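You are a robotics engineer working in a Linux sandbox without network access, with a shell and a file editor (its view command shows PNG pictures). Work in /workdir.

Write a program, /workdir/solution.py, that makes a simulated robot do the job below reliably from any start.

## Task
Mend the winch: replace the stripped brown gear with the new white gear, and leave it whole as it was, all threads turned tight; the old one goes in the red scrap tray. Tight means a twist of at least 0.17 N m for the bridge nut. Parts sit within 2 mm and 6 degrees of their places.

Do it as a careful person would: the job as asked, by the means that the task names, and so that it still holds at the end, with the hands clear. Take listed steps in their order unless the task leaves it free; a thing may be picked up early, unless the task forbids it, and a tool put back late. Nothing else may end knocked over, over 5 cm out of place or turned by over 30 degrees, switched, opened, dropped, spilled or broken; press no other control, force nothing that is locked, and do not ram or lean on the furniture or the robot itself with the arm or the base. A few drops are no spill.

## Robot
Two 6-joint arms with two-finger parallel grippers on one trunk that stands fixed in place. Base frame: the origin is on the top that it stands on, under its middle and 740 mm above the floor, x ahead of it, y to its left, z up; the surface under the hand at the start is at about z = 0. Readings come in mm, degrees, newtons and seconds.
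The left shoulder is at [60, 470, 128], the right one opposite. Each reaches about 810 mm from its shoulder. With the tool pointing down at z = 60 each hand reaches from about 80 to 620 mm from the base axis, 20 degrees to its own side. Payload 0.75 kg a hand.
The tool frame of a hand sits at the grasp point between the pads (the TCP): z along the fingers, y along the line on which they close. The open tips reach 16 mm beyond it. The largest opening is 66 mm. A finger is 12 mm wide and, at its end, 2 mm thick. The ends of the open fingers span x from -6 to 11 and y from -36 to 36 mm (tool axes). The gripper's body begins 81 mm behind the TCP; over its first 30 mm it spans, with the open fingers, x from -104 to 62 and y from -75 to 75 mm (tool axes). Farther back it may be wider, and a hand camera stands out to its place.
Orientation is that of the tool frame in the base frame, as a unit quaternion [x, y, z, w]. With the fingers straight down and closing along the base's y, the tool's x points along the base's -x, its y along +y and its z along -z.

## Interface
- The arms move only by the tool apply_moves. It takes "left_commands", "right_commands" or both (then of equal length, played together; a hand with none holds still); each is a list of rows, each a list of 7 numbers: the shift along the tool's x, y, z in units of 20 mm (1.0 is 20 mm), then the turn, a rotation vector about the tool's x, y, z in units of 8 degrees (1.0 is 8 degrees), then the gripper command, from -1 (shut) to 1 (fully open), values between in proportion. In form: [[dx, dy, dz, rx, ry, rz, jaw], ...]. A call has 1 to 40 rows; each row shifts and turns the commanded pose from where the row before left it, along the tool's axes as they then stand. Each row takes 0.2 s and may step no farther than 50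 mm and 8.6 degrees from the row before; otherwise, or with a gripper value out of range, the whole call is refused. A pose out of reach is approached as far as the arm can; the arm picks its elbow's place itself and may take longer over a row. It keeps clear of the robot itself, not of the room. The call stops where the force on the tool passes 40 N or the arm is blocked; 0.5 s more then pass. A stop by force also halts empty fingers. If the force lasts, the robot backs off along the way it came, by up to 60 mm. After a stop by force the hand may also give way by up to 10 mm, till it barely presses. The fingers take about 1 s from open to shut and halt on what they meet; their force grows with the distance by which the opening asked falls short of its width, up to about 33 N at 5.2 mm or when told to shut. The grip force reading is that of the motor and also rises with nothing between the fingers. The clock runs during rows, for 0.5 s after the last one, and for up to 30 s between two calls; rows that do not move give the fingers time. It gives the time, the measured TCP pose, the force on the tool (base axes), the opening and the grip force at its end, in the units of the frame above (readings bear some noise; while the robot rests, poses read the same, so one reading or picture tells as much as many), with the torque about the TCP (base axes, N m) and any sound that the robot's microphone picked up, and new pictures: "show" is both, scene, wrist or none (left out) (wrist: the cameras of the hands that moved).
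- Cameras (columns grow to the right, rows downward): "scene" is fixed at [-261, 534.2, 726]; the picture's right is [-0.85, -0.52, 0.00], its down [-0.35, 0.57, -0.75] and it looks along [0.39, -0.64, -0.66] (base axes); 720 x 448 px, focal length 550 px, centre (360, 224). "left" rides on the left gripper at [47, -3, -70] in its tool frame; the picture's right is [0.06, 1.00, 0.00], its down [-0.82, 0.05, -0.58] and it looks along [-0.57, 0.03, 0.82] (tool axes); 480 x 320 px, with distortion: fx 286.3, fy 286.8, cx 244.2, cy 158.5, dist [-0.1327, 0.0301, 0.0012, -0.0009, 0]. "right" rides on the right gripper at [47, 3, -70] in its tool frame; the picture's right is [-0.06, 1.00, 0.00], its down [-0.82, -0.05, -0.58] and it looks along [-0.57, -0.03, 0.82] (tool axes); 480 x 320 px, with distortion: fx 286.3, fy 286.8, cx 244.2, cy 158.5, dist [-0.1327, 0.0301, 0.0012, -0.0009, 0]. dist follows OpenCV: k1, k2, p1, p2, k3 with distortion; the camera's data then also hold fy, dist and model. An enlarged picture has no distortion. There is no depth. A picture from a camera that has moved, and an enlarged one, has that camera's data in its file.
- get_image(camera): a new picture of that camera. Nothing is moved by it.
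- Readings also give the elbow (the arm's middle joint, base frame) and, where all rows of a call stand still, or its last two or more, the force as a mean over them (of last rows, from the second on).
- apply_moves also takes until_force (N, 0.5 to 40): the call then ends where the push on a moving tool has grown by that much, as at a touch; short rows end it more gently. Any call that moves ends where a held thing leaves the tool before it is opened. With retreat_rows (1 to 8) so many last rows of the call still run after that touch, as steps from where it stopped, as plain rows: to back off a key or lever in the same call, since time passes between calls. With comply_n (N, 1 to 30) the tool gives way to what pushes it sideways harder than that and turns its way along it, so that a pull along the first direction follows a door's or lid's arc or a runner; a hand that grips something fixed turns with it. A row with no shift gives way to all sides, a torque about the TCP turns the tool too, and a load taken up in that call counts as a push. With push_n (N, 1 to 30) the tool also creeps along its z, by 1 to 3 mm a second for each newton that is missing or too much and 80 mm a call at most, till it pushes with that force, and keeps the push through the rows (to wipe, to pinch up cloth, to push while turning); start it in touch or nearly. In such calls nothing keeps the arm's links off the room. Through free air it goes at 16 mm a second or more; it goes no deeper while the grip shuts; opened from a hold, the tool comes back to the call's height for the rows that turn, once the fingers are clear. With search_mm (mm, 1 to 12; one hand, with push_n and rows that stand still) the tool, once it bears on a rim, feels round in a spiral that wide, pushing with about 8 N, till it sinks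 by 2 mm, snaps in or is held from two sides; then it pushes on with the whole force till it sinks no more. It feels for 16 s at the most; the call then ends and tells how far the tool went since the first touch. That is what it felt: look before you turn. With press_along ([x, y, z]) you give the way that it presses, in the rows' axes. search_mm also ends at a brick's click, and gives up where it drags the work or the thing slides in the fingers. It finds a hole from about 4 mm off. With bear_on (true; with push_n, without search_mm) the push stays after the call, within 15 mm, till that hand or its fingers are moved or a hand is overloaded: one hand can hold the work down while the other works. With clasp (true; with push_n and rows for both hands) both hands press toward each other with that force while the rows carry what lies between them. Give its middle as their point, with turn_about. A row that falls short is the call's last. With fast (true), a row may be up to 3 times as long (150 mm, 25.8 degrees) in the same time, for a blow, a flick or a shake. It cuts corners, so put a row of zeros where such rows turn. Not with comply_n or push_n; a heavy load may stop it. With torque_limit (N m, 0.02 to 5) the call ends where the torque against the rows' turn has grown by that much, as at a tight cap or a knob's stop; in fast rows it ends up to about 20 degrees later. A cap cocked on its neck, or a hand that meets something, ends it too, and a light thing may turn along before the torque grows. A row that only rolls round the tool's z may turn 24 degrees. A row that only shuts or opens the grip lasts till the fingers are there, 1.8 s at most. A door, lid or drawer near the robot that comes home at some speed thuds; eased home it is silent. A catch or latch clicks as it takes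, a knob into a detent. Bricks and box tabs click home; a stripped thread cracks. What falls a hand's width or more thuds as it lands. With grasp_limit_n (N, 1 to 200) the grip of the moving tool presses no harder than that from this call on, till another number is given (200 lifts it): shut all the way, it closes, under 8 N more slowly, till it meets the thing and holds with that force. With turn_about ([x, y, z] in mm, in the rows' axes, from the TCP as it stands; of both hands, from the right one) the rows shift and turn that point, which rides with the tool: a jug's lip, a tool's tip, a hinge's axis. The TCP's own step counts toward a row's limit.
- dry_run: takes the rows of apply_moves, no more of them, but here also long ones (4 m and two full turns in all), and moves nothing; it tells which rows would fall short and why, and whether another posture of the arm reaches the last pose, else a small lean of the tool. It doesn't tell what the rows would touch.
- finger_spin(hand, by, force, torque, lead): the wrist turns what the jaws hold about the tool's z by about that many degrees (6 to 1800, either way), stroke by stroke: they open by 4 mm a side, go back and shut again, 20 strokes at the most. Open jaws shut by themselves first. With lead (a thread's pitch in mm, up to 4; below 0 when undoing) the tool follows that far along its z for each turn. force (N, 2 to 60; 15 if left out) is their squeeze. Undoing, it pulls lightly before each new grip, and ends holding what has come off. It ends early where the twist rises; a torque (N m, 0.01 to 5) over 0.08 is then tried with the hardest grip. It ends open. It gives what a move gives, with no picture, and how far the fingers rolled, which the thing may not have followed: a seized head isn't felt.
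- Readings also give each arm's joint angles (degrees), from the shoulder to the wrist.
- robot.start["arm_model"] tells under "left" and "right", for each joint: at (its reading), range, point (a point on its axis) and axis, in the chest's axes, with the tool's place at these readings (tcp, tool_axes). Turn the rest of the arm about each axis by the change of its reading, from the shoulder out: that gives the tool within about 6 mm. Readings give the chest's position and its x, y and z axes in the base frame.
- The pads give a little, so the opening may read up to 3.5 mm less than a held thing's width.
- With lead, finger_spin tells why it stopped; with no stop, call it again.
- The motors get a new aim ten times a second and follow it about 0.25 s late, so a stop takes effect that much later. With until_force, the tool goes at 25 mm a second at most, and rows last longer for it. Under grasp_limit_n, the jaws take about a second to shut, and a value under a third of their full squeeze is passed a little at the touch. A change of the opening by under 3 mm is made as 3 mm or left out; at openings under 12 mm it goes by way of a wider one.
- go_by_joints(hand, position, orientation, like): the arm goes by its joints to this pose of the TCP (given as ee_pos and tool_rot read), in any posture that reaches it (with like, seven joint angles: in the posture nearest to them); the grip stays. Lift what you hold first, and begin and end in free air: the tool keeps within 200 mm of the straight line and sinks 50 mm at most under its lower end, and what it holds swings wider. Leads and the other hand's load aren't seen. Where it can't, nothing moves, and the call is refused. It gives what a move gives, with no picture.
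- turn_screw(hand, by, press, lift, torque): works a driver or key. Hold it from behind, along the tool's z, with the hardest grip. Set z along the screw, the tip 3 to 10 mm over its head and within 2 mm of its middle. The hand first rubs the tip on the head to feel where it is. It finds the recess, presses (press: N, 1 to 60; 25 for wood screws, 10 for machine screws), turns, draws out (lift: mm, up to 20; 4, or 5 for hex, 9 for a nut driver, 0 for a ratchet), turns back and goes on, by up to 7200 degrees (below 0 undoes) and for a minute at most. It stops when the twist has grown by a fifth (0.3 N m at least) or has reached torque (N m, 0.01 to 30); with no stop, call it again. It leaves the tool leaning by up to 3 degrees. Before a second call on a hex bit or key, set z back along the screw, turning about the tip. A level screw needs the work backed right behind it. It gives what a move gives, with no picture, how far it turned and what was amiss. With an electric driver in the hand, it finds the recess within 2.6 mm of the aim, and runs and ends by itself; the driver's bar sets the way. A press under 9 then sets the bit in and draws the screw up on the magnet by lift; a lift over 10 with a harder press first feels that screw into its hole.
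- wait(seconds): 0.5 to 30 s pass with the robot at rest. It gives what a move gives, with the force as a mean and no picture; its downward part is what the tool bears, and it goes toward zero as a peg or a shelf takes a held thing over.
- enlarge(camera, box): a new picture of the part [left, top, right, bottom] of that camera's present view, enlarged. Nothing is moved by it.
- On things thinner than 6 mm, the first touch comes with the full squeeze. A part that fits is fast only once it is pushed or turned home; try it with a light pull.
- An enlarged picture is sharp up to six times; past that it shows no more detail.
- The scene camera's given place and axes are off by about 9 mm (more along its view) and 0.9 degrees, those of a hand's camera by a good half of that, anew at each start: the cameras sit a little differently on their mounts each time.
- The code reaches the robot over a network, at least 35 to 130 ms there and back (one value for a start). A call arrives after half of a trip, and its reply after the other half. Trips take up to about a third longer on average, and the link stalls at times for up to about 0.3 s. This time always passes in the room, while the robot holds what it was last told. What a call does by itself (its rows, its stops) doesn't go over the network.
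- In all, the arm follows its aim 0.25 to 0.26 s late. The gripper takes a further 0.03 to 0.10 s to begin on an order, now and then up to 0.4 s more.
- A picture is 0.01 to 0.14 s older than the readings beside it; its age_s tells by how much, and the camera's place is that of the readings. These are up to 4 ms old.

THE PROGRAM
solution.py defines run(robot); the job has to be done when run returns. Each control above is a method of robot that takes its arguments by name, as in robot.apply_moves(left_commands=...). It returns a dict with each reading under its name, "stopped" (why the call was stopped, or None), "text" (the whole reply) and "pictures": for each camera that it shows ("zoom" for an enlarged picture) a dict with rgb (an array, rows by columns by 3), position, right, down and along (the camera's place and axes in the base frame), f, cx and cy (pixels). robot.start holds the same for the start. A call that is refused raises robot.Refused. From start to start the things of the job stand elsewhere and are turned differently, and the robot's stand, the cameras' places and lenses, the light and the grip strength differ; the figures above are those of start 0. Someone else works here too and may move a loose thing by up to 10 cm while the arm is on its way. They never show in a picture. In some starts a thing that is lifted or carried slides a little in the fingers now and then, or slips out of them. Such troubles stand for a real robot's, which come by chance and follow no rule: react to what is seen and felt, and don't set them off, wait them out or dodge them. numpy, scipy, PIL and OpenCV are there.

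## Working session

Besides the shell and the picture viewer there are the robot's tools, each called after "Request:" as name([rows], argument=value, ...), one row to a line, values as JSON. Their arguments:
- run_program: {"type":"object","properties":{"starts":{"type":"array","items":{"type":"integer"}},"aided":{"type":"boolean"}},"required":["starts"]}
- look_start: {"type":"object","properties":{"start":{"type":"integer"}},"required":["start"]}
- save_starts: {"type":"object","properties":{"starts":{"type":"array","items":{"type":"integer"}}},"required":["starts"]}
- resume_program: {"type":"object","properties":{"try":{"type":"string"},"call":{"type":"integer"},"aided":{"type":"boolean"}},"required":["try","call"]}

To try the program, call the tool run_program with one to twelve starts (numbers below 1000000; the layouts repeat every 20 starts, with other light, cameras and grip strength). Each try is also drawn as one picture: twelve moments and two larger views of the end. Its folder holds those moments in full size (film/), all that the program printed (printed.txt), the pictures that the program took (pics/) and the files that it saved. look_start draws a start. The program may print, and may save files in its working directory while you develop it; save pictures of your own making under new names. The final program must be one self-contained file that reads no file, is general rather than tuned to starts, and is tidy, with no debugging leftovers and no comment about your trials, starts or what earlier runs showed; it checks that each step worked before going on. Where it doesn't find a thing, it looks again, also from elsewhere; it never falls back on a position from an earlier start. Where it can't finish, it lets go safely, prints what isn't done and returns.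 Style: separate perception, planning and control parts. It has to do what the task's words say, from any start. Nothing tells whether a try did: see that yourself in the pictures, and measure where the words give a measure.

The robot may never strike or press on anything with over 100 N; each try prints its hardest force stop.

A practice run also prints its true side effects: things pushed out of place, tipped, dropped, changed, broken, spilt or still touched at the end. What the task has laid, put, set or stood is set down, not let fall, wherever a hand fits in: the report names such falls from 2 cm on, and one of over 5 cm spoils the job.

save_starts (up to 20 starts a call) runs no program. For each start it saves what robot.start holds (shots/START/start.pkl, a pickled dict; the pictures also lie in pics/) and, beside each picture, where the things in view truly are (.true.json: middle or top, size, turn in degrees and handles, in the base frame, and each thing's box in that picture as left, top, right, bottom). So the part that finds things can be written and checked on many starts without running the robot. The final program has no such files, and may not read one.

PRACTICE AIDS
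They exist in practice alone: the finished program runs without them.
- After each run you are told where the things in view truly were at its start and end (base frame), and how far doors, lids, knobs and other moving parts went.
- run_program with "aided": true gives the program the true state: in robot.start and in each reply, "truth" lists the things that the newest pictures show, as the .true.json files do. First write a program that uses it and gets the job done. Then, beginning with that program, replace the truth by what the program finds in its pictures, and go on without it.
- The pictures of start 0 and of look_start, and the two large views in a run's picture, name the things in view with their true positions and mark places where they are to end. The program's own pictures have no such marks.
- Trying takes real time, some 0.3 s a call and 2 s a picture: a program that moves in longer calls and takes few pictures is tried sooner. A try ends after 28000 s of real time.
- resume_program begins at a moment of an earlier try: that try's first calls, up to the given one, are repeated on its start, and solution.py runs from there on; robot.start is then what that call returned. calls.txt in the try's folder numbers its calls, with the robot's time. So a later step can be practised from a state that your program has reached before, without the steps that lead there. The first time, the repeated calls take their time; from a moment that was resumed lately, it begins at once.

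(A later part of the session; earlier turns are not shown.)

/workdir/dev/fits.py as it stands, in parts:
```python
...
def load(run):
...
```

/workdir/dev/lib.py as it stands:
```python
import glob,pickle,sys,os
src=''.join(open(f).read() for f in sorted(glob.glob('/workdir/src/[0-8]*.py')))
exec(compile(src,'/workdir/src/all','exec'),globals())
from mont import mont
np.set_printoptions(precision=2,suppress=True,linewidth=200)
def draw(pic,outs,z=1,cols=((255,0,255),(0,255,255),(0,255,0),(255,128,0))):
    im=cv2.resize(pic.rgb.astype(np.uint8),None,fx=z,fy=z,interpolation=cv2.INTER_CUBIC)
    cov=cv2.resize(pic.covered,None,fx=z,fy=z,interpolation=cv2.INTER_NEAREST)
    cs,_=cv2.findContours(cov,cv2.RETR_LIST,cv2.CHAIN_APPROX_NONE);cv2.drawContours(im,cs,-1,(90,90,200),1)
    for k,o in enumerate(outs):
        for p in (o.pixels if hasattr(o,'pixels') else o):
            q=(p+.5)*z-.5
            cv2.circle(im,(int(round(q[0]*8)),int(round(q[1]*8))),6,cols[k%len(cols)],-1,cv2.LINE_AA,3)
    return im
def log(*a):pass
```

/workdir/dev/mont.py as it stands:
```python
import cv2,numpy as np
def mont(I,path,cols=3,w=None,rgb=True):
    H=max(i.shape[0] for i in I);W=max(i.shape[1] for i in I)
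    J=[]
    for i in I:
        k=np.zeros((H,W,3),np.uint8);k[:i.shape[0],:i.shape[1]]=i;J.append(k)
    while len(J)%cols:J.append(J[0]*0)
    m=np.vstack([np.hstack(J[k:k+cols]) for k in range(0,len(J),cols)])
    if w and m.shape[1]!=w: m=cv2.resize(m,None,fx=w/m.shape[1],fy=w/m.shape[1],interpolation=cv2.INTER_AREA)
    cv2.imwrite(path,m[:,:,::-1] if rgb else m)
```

```bash
cd /workdir; cat src/80_hand* src/90_job*
```

```text
# ============================================================================
# Control: what a hand does with a part
# ============================================================================

class Hand:
    """An arm that works by what its camera shows."""

    TIGHT = 0.28

    def __init__(self, arm, world):
        self.arm, self.world = arm, world
        self.wrist_friction = []

    def travel(self, target, **options):
        if not self.arm.glide(*route(self.arm, target), **options):
            raise Setback(f"the {self.arm.side} arm did not get through")

    def back_off(self):
        """Rise from wherever a step has ended, letting go of what is gripped but not lifted."""
        arm = self.arm
        if not arm.held and arm.jaw == -1 and arm.opening > 5:
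            arm.set_jaws(arm.opening + 20)
        if arm.tool[2, 3] < CRUISE - 10:
            arm.glide(shifted(arm.tool, (CRUISE - arm.tool[2, 3]) * EZ), step=6, free=False)

    def look(self, part=None):
        """Correct the beliefs by a new picture. Tells whether it showed the part, or else the winch."""
        view = View(self.arm)
        held = not self.arm.held or self.world.sight_held(view)
        winch = self.world.sight_winch(view)
        if part is None:
            return held and winch
        if part.fitted:
            return winch
        return self.world.sight_loose(view, part) or self.world.find_loose(view, part)

    def inspect(self, part, frame):
        """Go over a place and tell whether the part is seen there, on its pins or loose."""
        arm, world = self.arm, self.world
        self.back_off()
        arm.set_jaws(arm.OPEN)
        self.travel(vantage(world, arm, part, frame), show="wrist")
        view, part.frame, part.fitted = View(arm), frame, False
        world.sight_winch(view)
        if np.linalg.norm(frame[:2, 3] - world.seat(part)[:2, 3]) < 30 and world.sight_fitted(view, part):
            return True
        return world.sight_loose(view, part) or world.find_loose(view, part)

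    def line_up(self, target, tolerance, part=None):
        """Bring the tool to target(), which may change with what is seen."""
        arm = self.arm
        point, length = (arm.held.in_hand[:3, 3], arm.held.length) if arm.held else (TIP, 0)
        for attempt in range(10):
            arm.settle(target(), show="wrist")
            if not self.look(part):
                raise Setback(f"the {(part or arm.held).name} is not seen where it should be")
            offset = carry(target(), point) - carry(arm.tool, point)
            turning = twist_between(arm.tool, target())[3:]
            miss = np.linalg.norm(offset[:2]) + np.radians(abs(turning[2])) * 0.35 * length
            if max(miss, 0.6 * np.linalg.norm(turning[:2])) < tolerance * (1 + 0.15 * attempt):
                return
        raise Setback("the hand does not come to rest on its mark")

    def come_to(self, target, tolerance):
        """Settle on target by the readings alone."""
        for attempt in range(8):
            miss = twist_between(self.arm.tool, target)[:3]
            if np.abs(miss).max() < tolerance + 0.2 * attempt:
                return miss
            self.arm.settle(target)
        raise Setback("the hand does not come to rest on its mark")

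    def lower(self, target, force, step):
        """Go down toward target until something is met. A first stop may be only the joints' friction."""
        arm = self.arm
        for _ in range(3):
            if arm.glide(target, step=step, until_force=force, free=False) or arm.tool[2, 3] < target[2, 3] + 4:
                return True
        return False

    def foot(self):
        """The frame of the part that is held."""
        return self.arm.tool @ self.arm.held.in_hand

    def take_hold(self, part, yaw):
        arm = self.arm
        arm.set_jaws(part.width + 22)

        def hover():
            return shifted(grasp_on(part.frame, part, yaw), (part.height - part.tips + 8) * EZ)

        for height in ([] if part.fitted else [CRUISE]) + [max(hover()[2, 3] + 25, 68)]:
            self.travel(shifted(hover(), (height - hover()[2, 3]) * EZ), show="wrist")
            if not self.look(part):
                raise Setback(f"the {part.name} is not seen where it should be")
        self.line_up(hover, 1.2, part)
        target = shifted(grasp_on(part.frame, part, yaw), 0.7 * EZ)
        if not self.lower(target, 10, 4):
            raise Setback(f"the fingers meet something at the {part.name}")
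        self.come_to(target, 1.5)
        self.grip(part)

    def grip(self, part):
        self.arm.set_jaws(0)
        if not -4.5 < self.arm.opening - part.width < 1.5:
            raise Setback(f"the fingers did not close on the {part.name}")
        part.in_hand = inverse(self.arm.tool) @ part.frame
        part.in_hand[1, 3] = 0
        part.gripped = part.in_hand

    def lift(self, part):
        """Draw the part that is gripped straight up, off its pins."""
        arm, fitted = self.arm, part.fitted
        rise = max(part.clear - part.frame[2, 3], 0) * fitted + 12
        arm.held, part.fitted = part, False
        if not arm.glide(shifted(arm.tool, rise * EZ), step=4, free=False, show="wrist"):
            arm.held, part.fitted = None, fitted
            raise Setback(f"the {part.name} does not come up")
        self.look()

    def let_go(self):
        arm, part = self.arm, self.arm.held
        part.frame, arm.held = self.foot(), None
        self.draw_back(part)

    def draw_back(self, part):
        self.arm.set_jaws(part.width + 20)
        self.arm.glide(shifted(self.arm.tool, (part.height - part.tips + 14) * EZ), step=6, free=False, show="wrist")

    def set_down(self, place):
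        arm, part = self.arm, self.arm.held
        yaw = yaw_for(self.world, arm, part, place)
        self.travel(holding(part, shifted(place, 52 * EZ), yaw), show="wrist")
        self.look()
        if self.lower(holding(part, shifted(place, 14 * EZ), yaw), 8, 5):
            arm.glide(holding(part, shifted(place, -14 * EZ), yaw), step=2, until_force=5, free=False)
        if self.foot()[2, 3] > place[2, 3] + 8:
            self.world.bare &= gap_to(CELLS, place, part.length, part.breadth) > 10
            raise Setback(f"the {part.name} does not come to stand where it should")
        self.let_go()
        part.frame = upright(part.frame[:3, 3], yaw_of(part.frame))
        if not self.look(part):
            raise Setback(f"the {part.name} is not seen where it was set down")

    def gap(self):
        """How high the part that is held is over its seat."""
        return self.foot()[2, 3] - self.arm.held.seat[2, 3]

    def offer(self, yaw):
        """Line the part that is held up over its pins, and lower it until it meets something."""
        arm, part, seat = self.arm, self.arm.held, self.world.seat(self.arm.held)
        over = shifted(seat, (part.clear + 4 - part.seat[2, 3]) * EZ)
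        self.travel(holding(part, shifted(over, 12 * EZ), yaw), show="wrist")
        self.look()
        self.line_up(lambda: holding(part, over, yaw), 0.5)
        self.press(holding(part, seat, yaw), 5)

    def press(self, seated, force):
        self.arm.glide(shifted(seated, -6 * EZ), step=2.5, until_force=force, free=False, show="wrist")
        self.look()

    def work_home(self):
        """Turn the part to and fro under a light push until teeth, flats or holes meet."""
        arm, part = self.arm, self.arm.held
        for swing in part.swing * np.array([1, -2, 3, -4, 4, -4]):
            if self.gap() < 1.5 or (self.foot()[2, 3] > part.clear - 3 and part.name != "drum"):
                break
            arm.send([shifted(arm.aim, -4 * EZ)], rest=0)
            arm.roll(swing, -2, step=min(3, part.swing / 2), torque_limit=0.12)
            self.press(shifted(arm.tool, -self.gap() * EZ), 10)
        return self.gap() < 1.5

    def slide_on(self):
        world, part = self.world, self.arm.held
        self.offer(yaw_for(world, self.arm, part, world.seat(part)))
        if not self.work_home():
            raise Setback(f"the {part.name} does not go home")
        self.let_go()
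        self.confirm(part)

    def confirm(self, part):
        """See that a part that has been let go sits in its place."""
        world, view = self.world, View(self.arm)
        part.frame, part.fitted = world.seat(part), True
        world.sight_winch(view)
        world.sight_fitted(view, part)
        part.frame = world.seat(part)

    def comes_up(self):
        """Pull gently on what is gripped, and tell whether it follows."""
        arm = self.arm
        aim, height = arm.aim, arm.reading[2, 3]
        arm.send([shifted(aim, rise * EZ) for rise in (5, 10, 14)])
        if arm.reading[2, 3] - height > 3:
            return True
        arm.send([aim])
        return False

    def regrip(self, nut, yaw):
        """Open, turn the wrist back to yaw and take the nut anew."""
        arm, target = self.arm, grasp_on(nut.frame, nut, yaw)
        arm.set_jaws(48)
        arm.roll(arm.roll_at(target) - arm.roll_at(arm.tool))
        self.wrist_friction.append(abs(arm.moment[2]))
        miss = self.come_to(target, 2.2)
        arm.send([shifted(arm.aim, 0.3 * miss)], rest=0)
        self.grip(nut)

    def spin(self, nut, angle, **options):
        """Turn the nut that is gripped, following its thread. Gives how far it went."""
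        turned = self.arm.roll(angle, angle / 360 * PITCH, **options)
        nut.frame = shifted(nut.frame, turned / 360 * PITCH * EZ)
        return turned

    def unscrew(self, nut):
        low, high = stroke_for(self.world, self.arm, nut)
        self.take_hold(nut, low)
        while nut.frame[2, 3] < STUD_TOP + 4:
            self.spin(nut, high - low)
            if nut.frame[2, 3] > THREAD_TOP - 1 and self.comes_up():
                return self.lift(nut)
            self.regrip(nut, low)
        raise Setback(f"the {nut.name} does not come off")

    def start_nut(self):
        """Set the nut that is held on its stud and turn it until the thread holds it."""
        arm, nut = self.arm, self.arm.held
        low, high = stroke_for(self.world, arm, nut)
        self.offer(high)
        nut.frame = shifted(self.world.seat(nut), (THREAD_TOP - nut.seat[2, 3]) * EZ)
        arm.send([shifted(arm.aim, -3 * EZ)])
        self.spin(nut, low - high, step=10, torque_limit=0.12)
        if self.comes_up():
            raise Setback(f"the {nut.name} does not take its thread")
        arm.held, nut.fitted = None, True

    def run_down(self, nut):
        """Turn the nut that is gripped down its thread until it is tight."""
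        arm = self.arm
        low, high = stroke_for(self.world, arm, nut)
        while nut.frame[2, 3] > nut.seat[2, 3] - 3:
            self.regrip(nut, high)
            near = nut.frame[2, 3] < nut.seat[2, 3] + 1.7
            self.spin(nut, low - high, step=8 if near else 22, torque_limit=0.1)
            if arm.stopped:
                if arm.roll_at(arm.tool) < -120:
                    self.regrip(nut, high)
                if self.tighten(nut):
                    self.draw_back(nut)
                    return self.confirm(nut)
        raise Setback(f"the {nut.name} does not get tight")

    def tighten(self, nut):
        """Turn on in small steps. Tells whether the twist, less the wrist's friction, got high enough."""
        friction, twists = np.median(self.wrist_friction), [0.0]
        for step in range(20):
            self.spin(nut, -2, rest=3)
            twists.append(self.arm.moment[2] - friction)
            if np.mean(twists[-2:]) > self.TIGHT:
                return True
            if step > 3 and max(twists) < 0.1:
                break
        return False


# ============================================================================
# The job
# ============================================================================

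class Job:
    TRIES, LOOKOUTS = 8, (230, 310, 160)

    def __init__(self, robot):
        self.arms = [Arm(robot, side) for side in ("left", "right")]
        self.world = World([arm.kinematics.shoulder for arm in self.arms])
        self.hands = {arm: Hand(arm, self.world) for arm in self.arms}
        self.busy = None

    def use(self, arm):
        """The hand of this arm, with the other one out of its way."""
        if self.busy not in (None, arm):
            self.hands[self.busy].travel(lookout(self.busy))
        self.busy = arm
        return self.hands[arm]

    def hand_for(self, part, place, goal):
        """A hand that reaches place, and goal too if one does."""
        arms = arms_for(self.arms, place[:3, 3], goal[:3, 3]) or arms_for(self.arms, place[:3, 3])
        if not arms:
            raise Setback(f"the {part.name} is out of reach")
        return self.use(arms[0])

    def overview(self, ahead=230):
        """Views of the whole table from both hands."""
        world, views = self.world, []
        for arm in self.arms:
            hand, own = self.use(arm), []
            arm.jaw = 1.0
            for aside in (400, 260, 120):
                hand.travel(lookout(arm, aside, ahead), show="wrist")
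                if not arm.calibrated:
                    world.calibrate(arm)
                own.append(View(arm))
                if world.winch is not None:
                    world.sight_winch(own[-1], 0.72)
            if arm.table_tone is None:
                arm.table_tone = table_tone([view.picture for view in own])
            views += own
        return views

    def survey(self):
        """Find the winch, the tray, the free table and the new gear."""
        world, views = self.world, []
        for arm in sorted(self.arms, key=lambda arm: abs(arm.tool[1, 3])):
            world.calibrate(arm)
            arm.glide(fingers_down(lookout(arm)[:3, 3], 0), lookout(arm))
        for ahead in self.LOOKOUTS:
            views += self.overview(ahead)
            if (world.winch is not None or world.find_winch(views)) and world.find_tray(views):
                world.map_table(views)
                return self.locate(world.parts["white gear"], views)
        raise Setback("the winch or the tray is not seen")

    def locate(self, part, views=None):
        """Look for a part where it is believed to be, and then all over the table."""
        world, believed = self.world, part.frame
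        for ahead in self.LOOKOUTS:
            if believed is not None and self.hand_for(part, believed, believed).inspect(part, believed):
                return
            part.frame = None
            for score, place in world.likely_places(views or self.overview(ahead), part)[:3]:
                if score > 0.3 and arms_for(self.arms, place[:3, 3]):
                    if self.hand_for(part, place, world.seat(part)).inspect(part, place):
                        return
            part.frame, views = believed, None
        raise Setback(f"the {part.name} is not found")

    def fetch(self, part, goal):
        """The hand that holds the part and reaches goal; the part changes hands on the table if need be."""
        if self.busy.held is not part:
            hand = self.hand_for(part, part.frame, goal)
            if part.threaded and part.fitted:
                hand.unscrew(part)
            else:
                hand.take_hold(part, yaw_for(self.world, hand.arm, part, part.frame))
                hand.lift(part)
        if not arms_for([self.busy], goal[:3, 3]):
            self.hands[self.busy].set_down(resting_place(self.world, self.arms, part, goal[:3, 3]))
            return self.fetch(part, goal)
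        return self.hands[self.busy]

    def park(self, part):
        self.hands[self.busy].set_down(resting_place(self.world, [self.busy], part, self.world.seat(part)[:3, 3]))

    def take_off(self, part):
        self.fetch(part, self.world.seat(part))
        self.park(part)

    def scrap(self, part):
        world = self.world
        self.fetch(part, world.tray).set_down(shifted(world.tray, 4 * EZ))
        if not any(world.find_tray(self.overview(ahead)) for ahead in self.LOOKOUTS):
            raise Setback("the tray is not seen")
        if gap_to(part.frame[:3, 3], world.tray, *TRAY) > 0:
            raise Setback(f"the {part.name} is not in the tray")

    def put_on(self, part):
        self.fetch(part, self.world.seat(part)).slide_on()

    def screw_on(self, nut):
        seat = self.world.seat(nut)
        if nut.fitted and nut.frame[2, 3] < THREAD_TOP - 1.5:
            hand = self.hand_for(nut, seat, seat)
            hand.take_hold(nut, stroke_for(self.world, hand.arm, nut)[1])
        else:
            hand = self.fetch(nut, seat)
            hand.start_nut()
        hand.run_down(nut)

    def attempt(self, step, part):
        """Do a step; after a setback, find the part or take it anew, and do the step again."""
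        for count in range(self.TRIES):
            try:
                if count:
                    self.hands[self.busy].back_off()
                    if self.busy.held is None:
                        self.locate(part)
                    elif count % 2 == 0:
                        self.park(part)
                return step(part)
            except Setback as setback:
                print(f"Setback: {setback}")
        raise Setback(f"the step with the {part.name} does not work")

    def withdraw(self):
        """Set down what is still held, and take the hand away."""
        for _ in range(3 * (self.busy is not None)):
            try:
                self.hands[self.busy].back_off()
                if self.busy.held:
                    self.park(self.busy.held)
                return self.hands[self.busy].travel(lookout(self.busy))
            except Setback as setback:
                print(f"Setback: {setback}")


def run(robot):
    job = Job(robot)
    steps = [*((job.take_off, name) for name in ("drum", "far nut", "near nut", "bridge", "red gear", "green gear")),
             (job.scrap, "brown gear"),
             *((job.put_on, name) for name in ("white gear", "green gear", "red gear", "bridge")),
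             (job.screw_on, "near nut"), (job.screw_on, "far nut"), (job.put_on, "drum")]
    try:
        job.survey()
        while steps:
            job.attempt(steps[0][0], job.world.parts[steps[0][1]])
            steps.pop(0)
        print("The winch is mended.")
    except (Setback, robot.Refused) as reason:
        print(f"Stopped: {reason}")
        print("Not done:", ", ".join(f"{step.__name__.replace('_', ' ')} the {name}" for step, name in steps))
    job.withdraw()
```

```bash
cd /workdir; cat dev/hooks.py dev/off.py dev/st.py dev/t_b.py dev/iou1.py
```

```text
# ---------------------------------------------------------------- development hooks
import pickle, time as _time
np.set_printoptions(precision=1, suppress=True, linewidth=220)
_LOG = open("log.txt", "w"); _N = [0]; _T0 = _time.time()
def log(*a):
    print(*a, file=_LOG, flush=True)
_take = Arm.take
def _logged_take(self, reply):
    _take(self, reply)
    if hasattr(self, "aim"):
        log(f"  [{reply['time_s']:.0f}] {self.side[0]} tool", self.tool[:3, 3], "tilt", turn_of(self.tool[:3, :3] @ fingers_down([0,0,0], yaw_of(self.tool) + 180)[:3, :3].T)[:2],
            f"yaw {wrapped(yaw_of(self.tool) + 180):.1f} lag", twist_between(self.aim, self.reading), "F", self.force, "M", np.array2string(self.moment, precision=2), "w", self.opening, reply[self.side + "_grip_force"], reply.get("stopped") or "",
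            *[l for l in reply["text"].split("\n") if not l.startswith(("time_s", "left_", "right_", "chest", "right joints", "left joints"))])
Arm.take = _logged_take
_fit = Fit.__init__
_FITS = open("fits.pkl", "wb")
def _logged_fit(self, picture, solids, guess, pivot, sigma, others=(), **k):
    _fit(self, picture, solids, guess, pivot, sigma, others, **k)
    import sys
    who = sys._getframe(1).f_code.co_name
    if not hasattr(picture, "n"):
        picture.n = _N[0] = _N[0] + 1
        pickle.dump(dict(kind="pic", n=picture.n, rgb=picture.rgb.astype(np.uint8), focal=picture.focal, centre=picture.centre, dist=picture.distortion, covered=np.packbits(picture.covered)), _FITS)
    pickle.dump(dict(kind="fit", n=picture.n, who=who, guess=guess, pivot=pivot, sigma=self.sigma, frame=self.frame, support=self.support, pixels=self.outline.pixels, weight=getattr(self, "weight", None), others=[f for _, f in others], state=_STATE()), _FITS); _FITS.flush()
    log(f"    fit#{picture.n} {who} n={self.count} sup={self.support:.2f}", self.twist, "sd", np.array2string(np.sqrt(np.diag(self.covariance)), precision=2))
Fit.__init__ = _logged_fit
_JOB = []
def _STATE():
    if not _JOB: return None
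    j = _JOB[0]
    return dict(parts={n: (p.frame, p.fitted, p.in_hand) for n, p in j.world.parts.items()}, winch=j.world.winch,
                arms={a.side: (a.tool, a.mount, a.reading, a.joints, a.opening, a.held and a.held.name) for a in j.arms})
class _Robot:
    """Counts calls and keeps the newest truth."""
    def __init__(s, robot, n=0):
        s.r, s.n, s.start, s.Refused, s.truth = robot, n, robot.start, robot.Refused, {}
        s.note(robot.start)
    def note(s, reply):
        for t in reply.get("truth") or []:
            if "centre" in t:
                name = t["name"]
                if name == "bridge nut": name += str(sum(u["name"] == name for u in reply["truth"][:reply["truth"].index(t)]))
                old = s.truth.get(name)
                if old is None or np.linalg.norm(np.array(old["centre"]) - t["centre"]) > 0.5 or old.get("yaw") != t.get("yaw") or old.get("tilt") != t.get("tilt"):
                    log("      TRUTH", name, t["centre"], t.get("yaw"), t.get("tilt"))
                s.truth[name] = t
    def __getattr__(s, k):
        f = getattr(s.r, k)
        def g(**a):
            r = f(**a); s.n += 1; s.note(r); return r
        return g
def checkpoint(job, name):
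    import copy
    robot = job.arms[0].robot
    log(f"CHECKPOINT {name} call {robot.n} real {_time.time() - _T0:.0f}s")
    def plain(o): return {k: v for k, v in o.__dict__.items() if k not in ("robot", "reply", "kinematics", "error", "lag", "held", "solids", "fixed", "parts")}
    pickle.dump(dict(n=robot.n, start={k: robot.start[k] for k in ("arm_model", "chest position")}, world=plain(job.world), parts={n: plain(p) for n, p in job.world.parts.items()},
                     arms=[(plain(a), (a.error.__dict__, a.lag.__dict__), a.held and a.held.name) for a in job.arms], busy=job.busy and job.busy.side), open(f"cp_{name.replace(' ', '_')}.pkl", "wb"))
def restore(robot, path):
    d = pickle.load(open(path, "rb"))
    robot = _Robot(robot, d["n"]); start = dict(robot.start); start.update(d["start"])
    fake = dict(right=[1, 0, 0], down=[0, 1, 0], along=[0, 0, 1], position=[0, 0, 0])
    start["pictures"] = dict(left=fake, right=fake); robot.start = start
    job = Job(robot); job.world.__dict__.update(d["world"])
    for n, p in d["parts"].items(): job.world.parts[n].__dict__.update(p)
    for a, (plain, error, held) in zip(job.arms, d["arms"]):
        a.__dict__.update(plain); a.error.__dict__.update(error[0]); a.lag.__dict__.update(error[1]); a.held = held and job.world.parts[held]; a.reply = dict(a.reply, pictures={})
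        if a.side == d["busy"]: job.busy = a
    return job
def _trace(cls, *names, after=None):
    for name in names:
        def wrap(f, name=name):
            def g(self, *a, **k):
                if after is None: log("==", name, *[getattr(x, "name", "") for x in a])
                r = f(self, *a, **k)
                if after: after(self, r, *a)
                return r
            g.__name__ = name
            return g
        if hasattr(cls, name): setattr(cls, name, wrap(getattr(cls, name)))
_trace(Hand, "take_hold", "lift", "set_down", "unscrew", "offer", "slide_on", "start_nut", "run_down", "tighten", "inspect", "back_off")
_trace(Job, "take_off", "scrap", "put_on", "screw_on", "locate", "overview")
_trace(Hand, "press", after=lambda s, r, *a: log("   gap", round(s.gap(), 1), (s.foot()[:3, 3] - s.world.seat(s.arm.held)[:3, 3])[:2], round(tilt_of(s.foot()), 1)))
_trace(Hand, "tighten", after=lambda s, r, nut: log("   tight", r, round(nut.frame[2, 3], 2), "friction", np.median(s.wrist_friction)))
_trace(Hand, "come_to", after=lambda s, r, *a: log("   miss", r))
_trace(World, "sight_fitted", after=lambda s, r, v, p: log("   fitted", p.name, r, round(p.frame[2, 3] - p.seat[2, 3], 2)))
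_trace(World, "likely_places", after=lambda s, r, v, p: log("   places", p.name, len(v), [(round(a, 2), b[:2, 3]) for a, b in r[:4]]))
def _after_step(job, r, step, part):
    if _SCENE: job.arms[0].robot.get_image(camera="scene")
    checkpoint(job, step.__name__ + " " + part.name)
_trace(Job, "attempt", after=_after_step)
_trace(Job, "survey", after=lambda j, r: checkpoint(j, "survey"))
_SCENE = True
_setback = Setback.__init__
def _logged_setback(self, text):
    _setback(self, text); log("SETBACK", text)
    if _JOB:
        checkpoint(_JOB[0], f"setback{_JOB[0].arms[0].robot.n}")
Setback.__init__ = _logged_setback
_job = Job.__init__
def _logged_job(self, robot):
    _job(self, robot); _JOB[:] = [self]
Job.__init__ = _logged_job
_run = run
def run(robot):
    try: _run(_Robot(robot))
    except Exception as e:
        import traceback; log(traceback.format_exc()); print("CRASH", repr(e)[:100])
_find_winch = World.find_winch
def _saved_find_winch(self, views):
    pickle.dump([dict(side=v.arm.side, rgb=v.picture.rgb.astype(np.uint8), focal=v.picture.focal, centre=v.picture.centre, dist=v.picture.distortion, covered=np.packbits(v.picture.covered), reading=v.reading, jacobian=v.jacobian, mount=v.arm.mount) for v in views], open("views.pkl", "wb"))
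    return _find_winch(self, views)
World.find_winch = _saved_find_winch

_follow = Arm.follow
_FOL = open("follow.pkl", "wb")
def _logged_follow(self, legs, free=True, **k):
    before = self.reading
    ok = _follow(self, legs, free, **k)
    import sys
    pickle.dump(dict(side=self.side, who=sys._getframe(1).f_code.co_name, by=sys._getframe(2).f_code.co_name, before=before, goal=legs[-1][0], step=legs[-1][1], reading=self.reading, aim=self.aim, J=self.jacobian, lead=self.lead, ok=ok, free=free, k=k, t=self.reply["time_s"], F=self.force), _FOL); _FOL.flush()
    return ok
Arm.follow = _logged_follow
"""rebuild worlds and views from logged runs"""
import sys;sys.path.insert(0,'/workdir/dev')
from lib import *
from fits import *
class FakeArm: pass
def checkpoint(run,name): return pickle.load(open(glob.glob(f'/workdir/runs/{run}*')[0]+f'/cp_{name}.pkl','rb'))
class FakeView(View):
    def __init__(s,pic,tool,mount,tone):
        s.picture,s._tool,s.held,s.classes=pic,tool,[],None
        s.arm=FakeArm();s.arm.mount,s.arm.table_tone=mount,tone
    tool=property(lambda s:s._tool)
def world_of(cp,state=None):
    w=World([np.array([60,470,128.]),np.array([60,-470,128.])]);w.__dict__.update(cp['world'])
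    for n,p in cp['parts'].items():
        for k in ('frame','fitted','gripped','in_hand'):setattr(w.parts[n],k,p[k])
    if state:
        for n,(f,fit,ih) in state['parts'].items():w.parts[n].frame,w.parts[n].fitted,w.parts[n].in_hand=f,fit,ih
    return w
def view_of(cp,P,f):
    st=f['state'];lens=f['others'][0]@inverse(st['winch'])
    side=min(st['arms'],key=lambda s:np.abs(st['arms'][s][1]@inverse(st['arms'][s][0])-lens).max())
    tone=[a[0]['table_tone'] for a in cp['arms'] if a[0]['side']==side][0]
    return FakeView(picture(Picture,P[f['n']]),st['arms'][side][0],st['arms'][side][1],tone)
"""summary of a batch of runs"""
import sys,glob,re,numpy as np
for r in sorted(glob.glob(f'/workdir/runs/{sys.argv[1]}*')):
    L=open(r+'/log.txt').read().split('\n');step='';ev=[];T={};t=0;held=None
    for l in L:
        m=re.match(r'== (take_off|scrap|put_on|screw_on) (.*)',l)
        if m:step=m.group(1)[:4]+' '+m.group(2).strip()
        m=re.match(r'  \[(\d+)\]',l)
        if m:t=int(m.group(1))
        if l.startswith('SETBACK'):ev.append(f'[{t}] {step}: {l[8:]}')
        if l.startswith('Traceback'):ev.append('CRASH')
        m=re.match(r'\s+TRUTH (.*) \[(.*)\] (\S+) (\S+)',l)
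        if m:T[m.group(1)]=np.array(eval(m.group(2))+(float(m.group(4)) if m.group(4)!='None' else 0,))
    print(r.split('/')[-1],t,open(r+'/printed.txt').read().strip().split('\n')[-1][:60]);
    for e in ev[:int(sys.argv[2]) if len(sys.argv)>2 else 6]:print('    ',e)
def run(robot):
    job=restore(robot,'/workdir/runs/018_start21/cp_nut_touch.pkl');w=job.world;P=w.parts
    nut=P['far nut'];hand=job.hands[job.busy];arm=hand.arm
    low,high=stroke_for(w,arm,nut)
    arm.send([shifted(arm.aim,-3*EZ)])
    for k in range(14):
        t=arm.roll(low-high,(low-high)/360,step=8,torque_limit=0.1,show='wrist');log('turned',t)
        if arm.stopped: break
        nut.frame=shifted(w.seat(nut),max(0,6-.67*(k+1))*EZ)
        checkpoint(job,f'stroke{k}')
        hand.regrip(nut,high)
    checkpoint(job,'nut seated')
    for k in range(24):
        t=arm.roll(-2,rest=2,show='wrist' if k%3==2 else 'none');log('turned',t)
import sys;sys.path.insert(0,'/workdir/dev')
from off import *
R=[]
for r in sorted(glob.glob('/workdir/runs/028*'))+glob.glob('/workdir/runs/026_start10[0-6]'):
    r=r.split('/')[-1];run,P,F=load(r);cp=checkpoint(r,'survey')
    for f in F:
        if f['who']!='fit_part':continue
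        w=world_of(cp,f['state']);v=view_of(cp,P,f);g=inverse(v.lens)@f['guess']
        c=[p for p in w.parts.values() if p.frame is not None and apart(p.frame,g)<1e-3 and abs(p.frame[2,3]-g[2,3])<3.1]
        if not c:continue
        p=c[0];fr=inverse(v.lens)@f['frame']
        pa=Patch(v,p,fr,12,w.bodies(p));a=pa.areas(fr[None])[:,0]
        R.append((r[-3:],f['n'],p.name,fr[2,3]>20,f['support'],len(f['pixels']),a[0]/a[1],v.tool[2,3]))
pickle.dump(R,open('/workdir/dev/iou.pkl','wb'))
for name in sorted({x[2] for x in R}):
    for fitted in (False,True):
        X=[x for x in R if x[2]==name and x[3]==fitted]
        if not X:continue
        a=np.array([(x[4],x[6]) for x in X])
        print(name,fitted,len(X),'sup',np.percentile(a[:,0],[2,10,50]),'iou',np.percentile(a[:,1],[2,10,50]),[(x[0],x[1],round(x[4],2),round(x[6],2)) for x in sorted(X,key=lambda x:x[6])[:3]])
```

```bash
cd /workdir; grep -h -B1 "slipped" runs/02[68]*/log.txt | cut -c1-330 | head -12; sed -n '/def free_gap/,/^$/p' dev/src_v2/50_world.py; cat dev/lib.py dev/fits.py; python3 - <<'E'
import pickle,glob,numpy as np
d=pickle.load(open(glob.glob('/workdir/runs/028_start112/cp_survey.pkl')[0],'rb'))
m=d['start']['arm_model']['left'];print({k:np.round(np.array(v),1).tolist() for k,v in m.items() if k in('point','at','tcp','range')})
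E
```

```text
  [384] r tool [ 224.3 -223.6  149.6] tilt [ 0.2 -0.3] yaw 73.1 lag [-73.3 208.9  72.5   2.1   0.2  64.8] F [ 1.  -0.5  0.7] M [0.08 0.06 0.14] w 0.0 22.9 stopped in row 6 (right hand): the held thing left the tool; the commanded pose is now the measured one stopped in row 6 (right hand): the held thing left the tool; the comman
SETBACK the red gear slipped out of the fingers
--
  [385] r tool [335.1 -91.6 102.2] tilt [0.1 0.3] yaw 89.4 lag [ -2.7  -3.1 -15.6  -1.7   1.5   0.3] F [1.2 3.  2.5] M [-0.12  0.11  0.02] w 10.8 33.3 stopped in row 8 (right hand): the held thing left the tool; the commanded pose is now the measured one stopped in row 8 (right hand): the held thing left the tool; the commanded 
SETBACK the red gear slipped out of the fingers
--
  [547] r tool [ 429.1 -145.1  146.5] tilt [-0.6  0.6] yaw 44.9 lag [  95.  -133.5   -2.8   -2.1    1.6  -46.1] F [-1.  -0.9 -0.6] M [0.07 0.03 0.03] w 0.0 25.9 stopped in row 5 (right hand): the held thing left the tool; the commanded pose is now the measured one stopped in row 5 (right hand): the held thing left the tool; the 
SETBACK the white gear slipped out of the fingers
--
  [592] r tool [  92.  -165.8  145.1] tilt [-0.6  0.4] yaw 89.5 lag [-146.4 -169.1   24.5    0.1   -0.5   -0.1] F [-0.1  3.4  1.5] M [-0.11 -0.07  0.  ] w 0.0 24.9 stopped in row 5 (right hand): the held thing left the tool; the commanded pose is now the measured one stopped in row 5 (right hand): the held thing left the tool; t
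SETBACK the bridge slipped out of the fingers
    def free_gap(self, without=None):
        """The distance of each cell from the nearest thing."""
        gap = np.minimum(gaps_from(~self.bare), self.base_gap(CELLS))
        if self.tray is not None:
            gap = np.minimum(gap, gap_to(CELLS, self.tray, *TRAY))
        for part in self.parts.values():
            if part is not without and part.frame is not None and not part.fitted:
                gap = np.minimum(gap, gap_to(CELLS, part.frame, part.length, part.breadth))
        return gap

import glob,pickle,sys,os
src=''.join(open(f).read() for f in sorted(glob.glob('/workdir/src/[0-8]*.py')))
exec(compile(src,'/workdir/src/all','exec'),globals())
from mont import mont
np.set_printoptions(precision=2,suppress=True,linewidth=200)
def draw(pic,outs,z=1,cols=((255,0,255),(0,255,255),(0,255,0),(255,128,0))):
    im=cv2.resize(pic.rgb.astype(np.uint8),None,fx=z,fy=z,interpolation=cv2.INTER_CUBIC)
    cov=cv2.resize(pic.covered,None,fx=z,fy=z,interpolation=cv2.INTER_NEAREST)
    cs,_=cv2.findContours(cov,cv2.RETR_LIST,cv2.CHAIN_APPROX_NONE);cv2.drawContours(im,cs,-1,(90,90,200),1)
    for k,o in enumerate(outs):
        for p in (o.pixels if hasattr(o,'pixels') else o):
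            q=(p+.5)*z-.5
            cv2.circle(im,(int(round(q[0]*8)),int(round(q[1]*8))),6,cols[k%len(cols)],-1,cv2.LINE_AA,3)
    return im
def log(*a):pass
import pickle,glob,json,cv2,numpy as np
def load(run):
    run=glob.glob(f'/workdir/runs/{run}*')[0];P={};F=[]
    with open(run+'/fits.pkl','rb') as f:
        while 1:
            try:d=pickle.load(f)
            except EOFError:break
            if d['kind']=='pic':P[d['n']]=d
            else:F.append(d)
    return run,P,F
def picture(Picture,d):
    p=Picture(dict(rgb=d['rgb'],f=d['focal'][0],fy=d['focal'][1],cx=d['centre'][0]+.5,cy=d['centre'][1]+.5,dist=d['dist']))
    p.covered=np.unpackbits(d['covered'])[:p.covered.size].reshape(p.covered.shape).copy();return p
def filepic(Picture,run,n):
    f=sorted(glob.glob(f'{run}/pics/{n:03d}_*.png'))[-1];d=json.load(open(f[:-4]+'.json'));d['rgb']=cv2.imread(f)[:,:,::-1];return d
{'at': [-0.4, -2.0, 0.0, 78.8, 0.0, 104.5, -0.2], 'range': [[-175.0, 175.0], [-104.0, 70.0], [0.0, 0.0], [2.0, 178.0], [-175.0, 175.0], [-105.0, 126.0], [-175.0, 175.0]], 'point': [[60.0, 470.0, -48.0], [60.0, 470.0, 0.0], [60.0, 470.0, 0.0], [108.8, 470.3, 302.0], [303.4, 471.5, 347.8], [400.8, 472.1, 370.7], [398.5, 472.0, 266.0]], 'tcp': [396.5, 472.0, 171.0]}
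```

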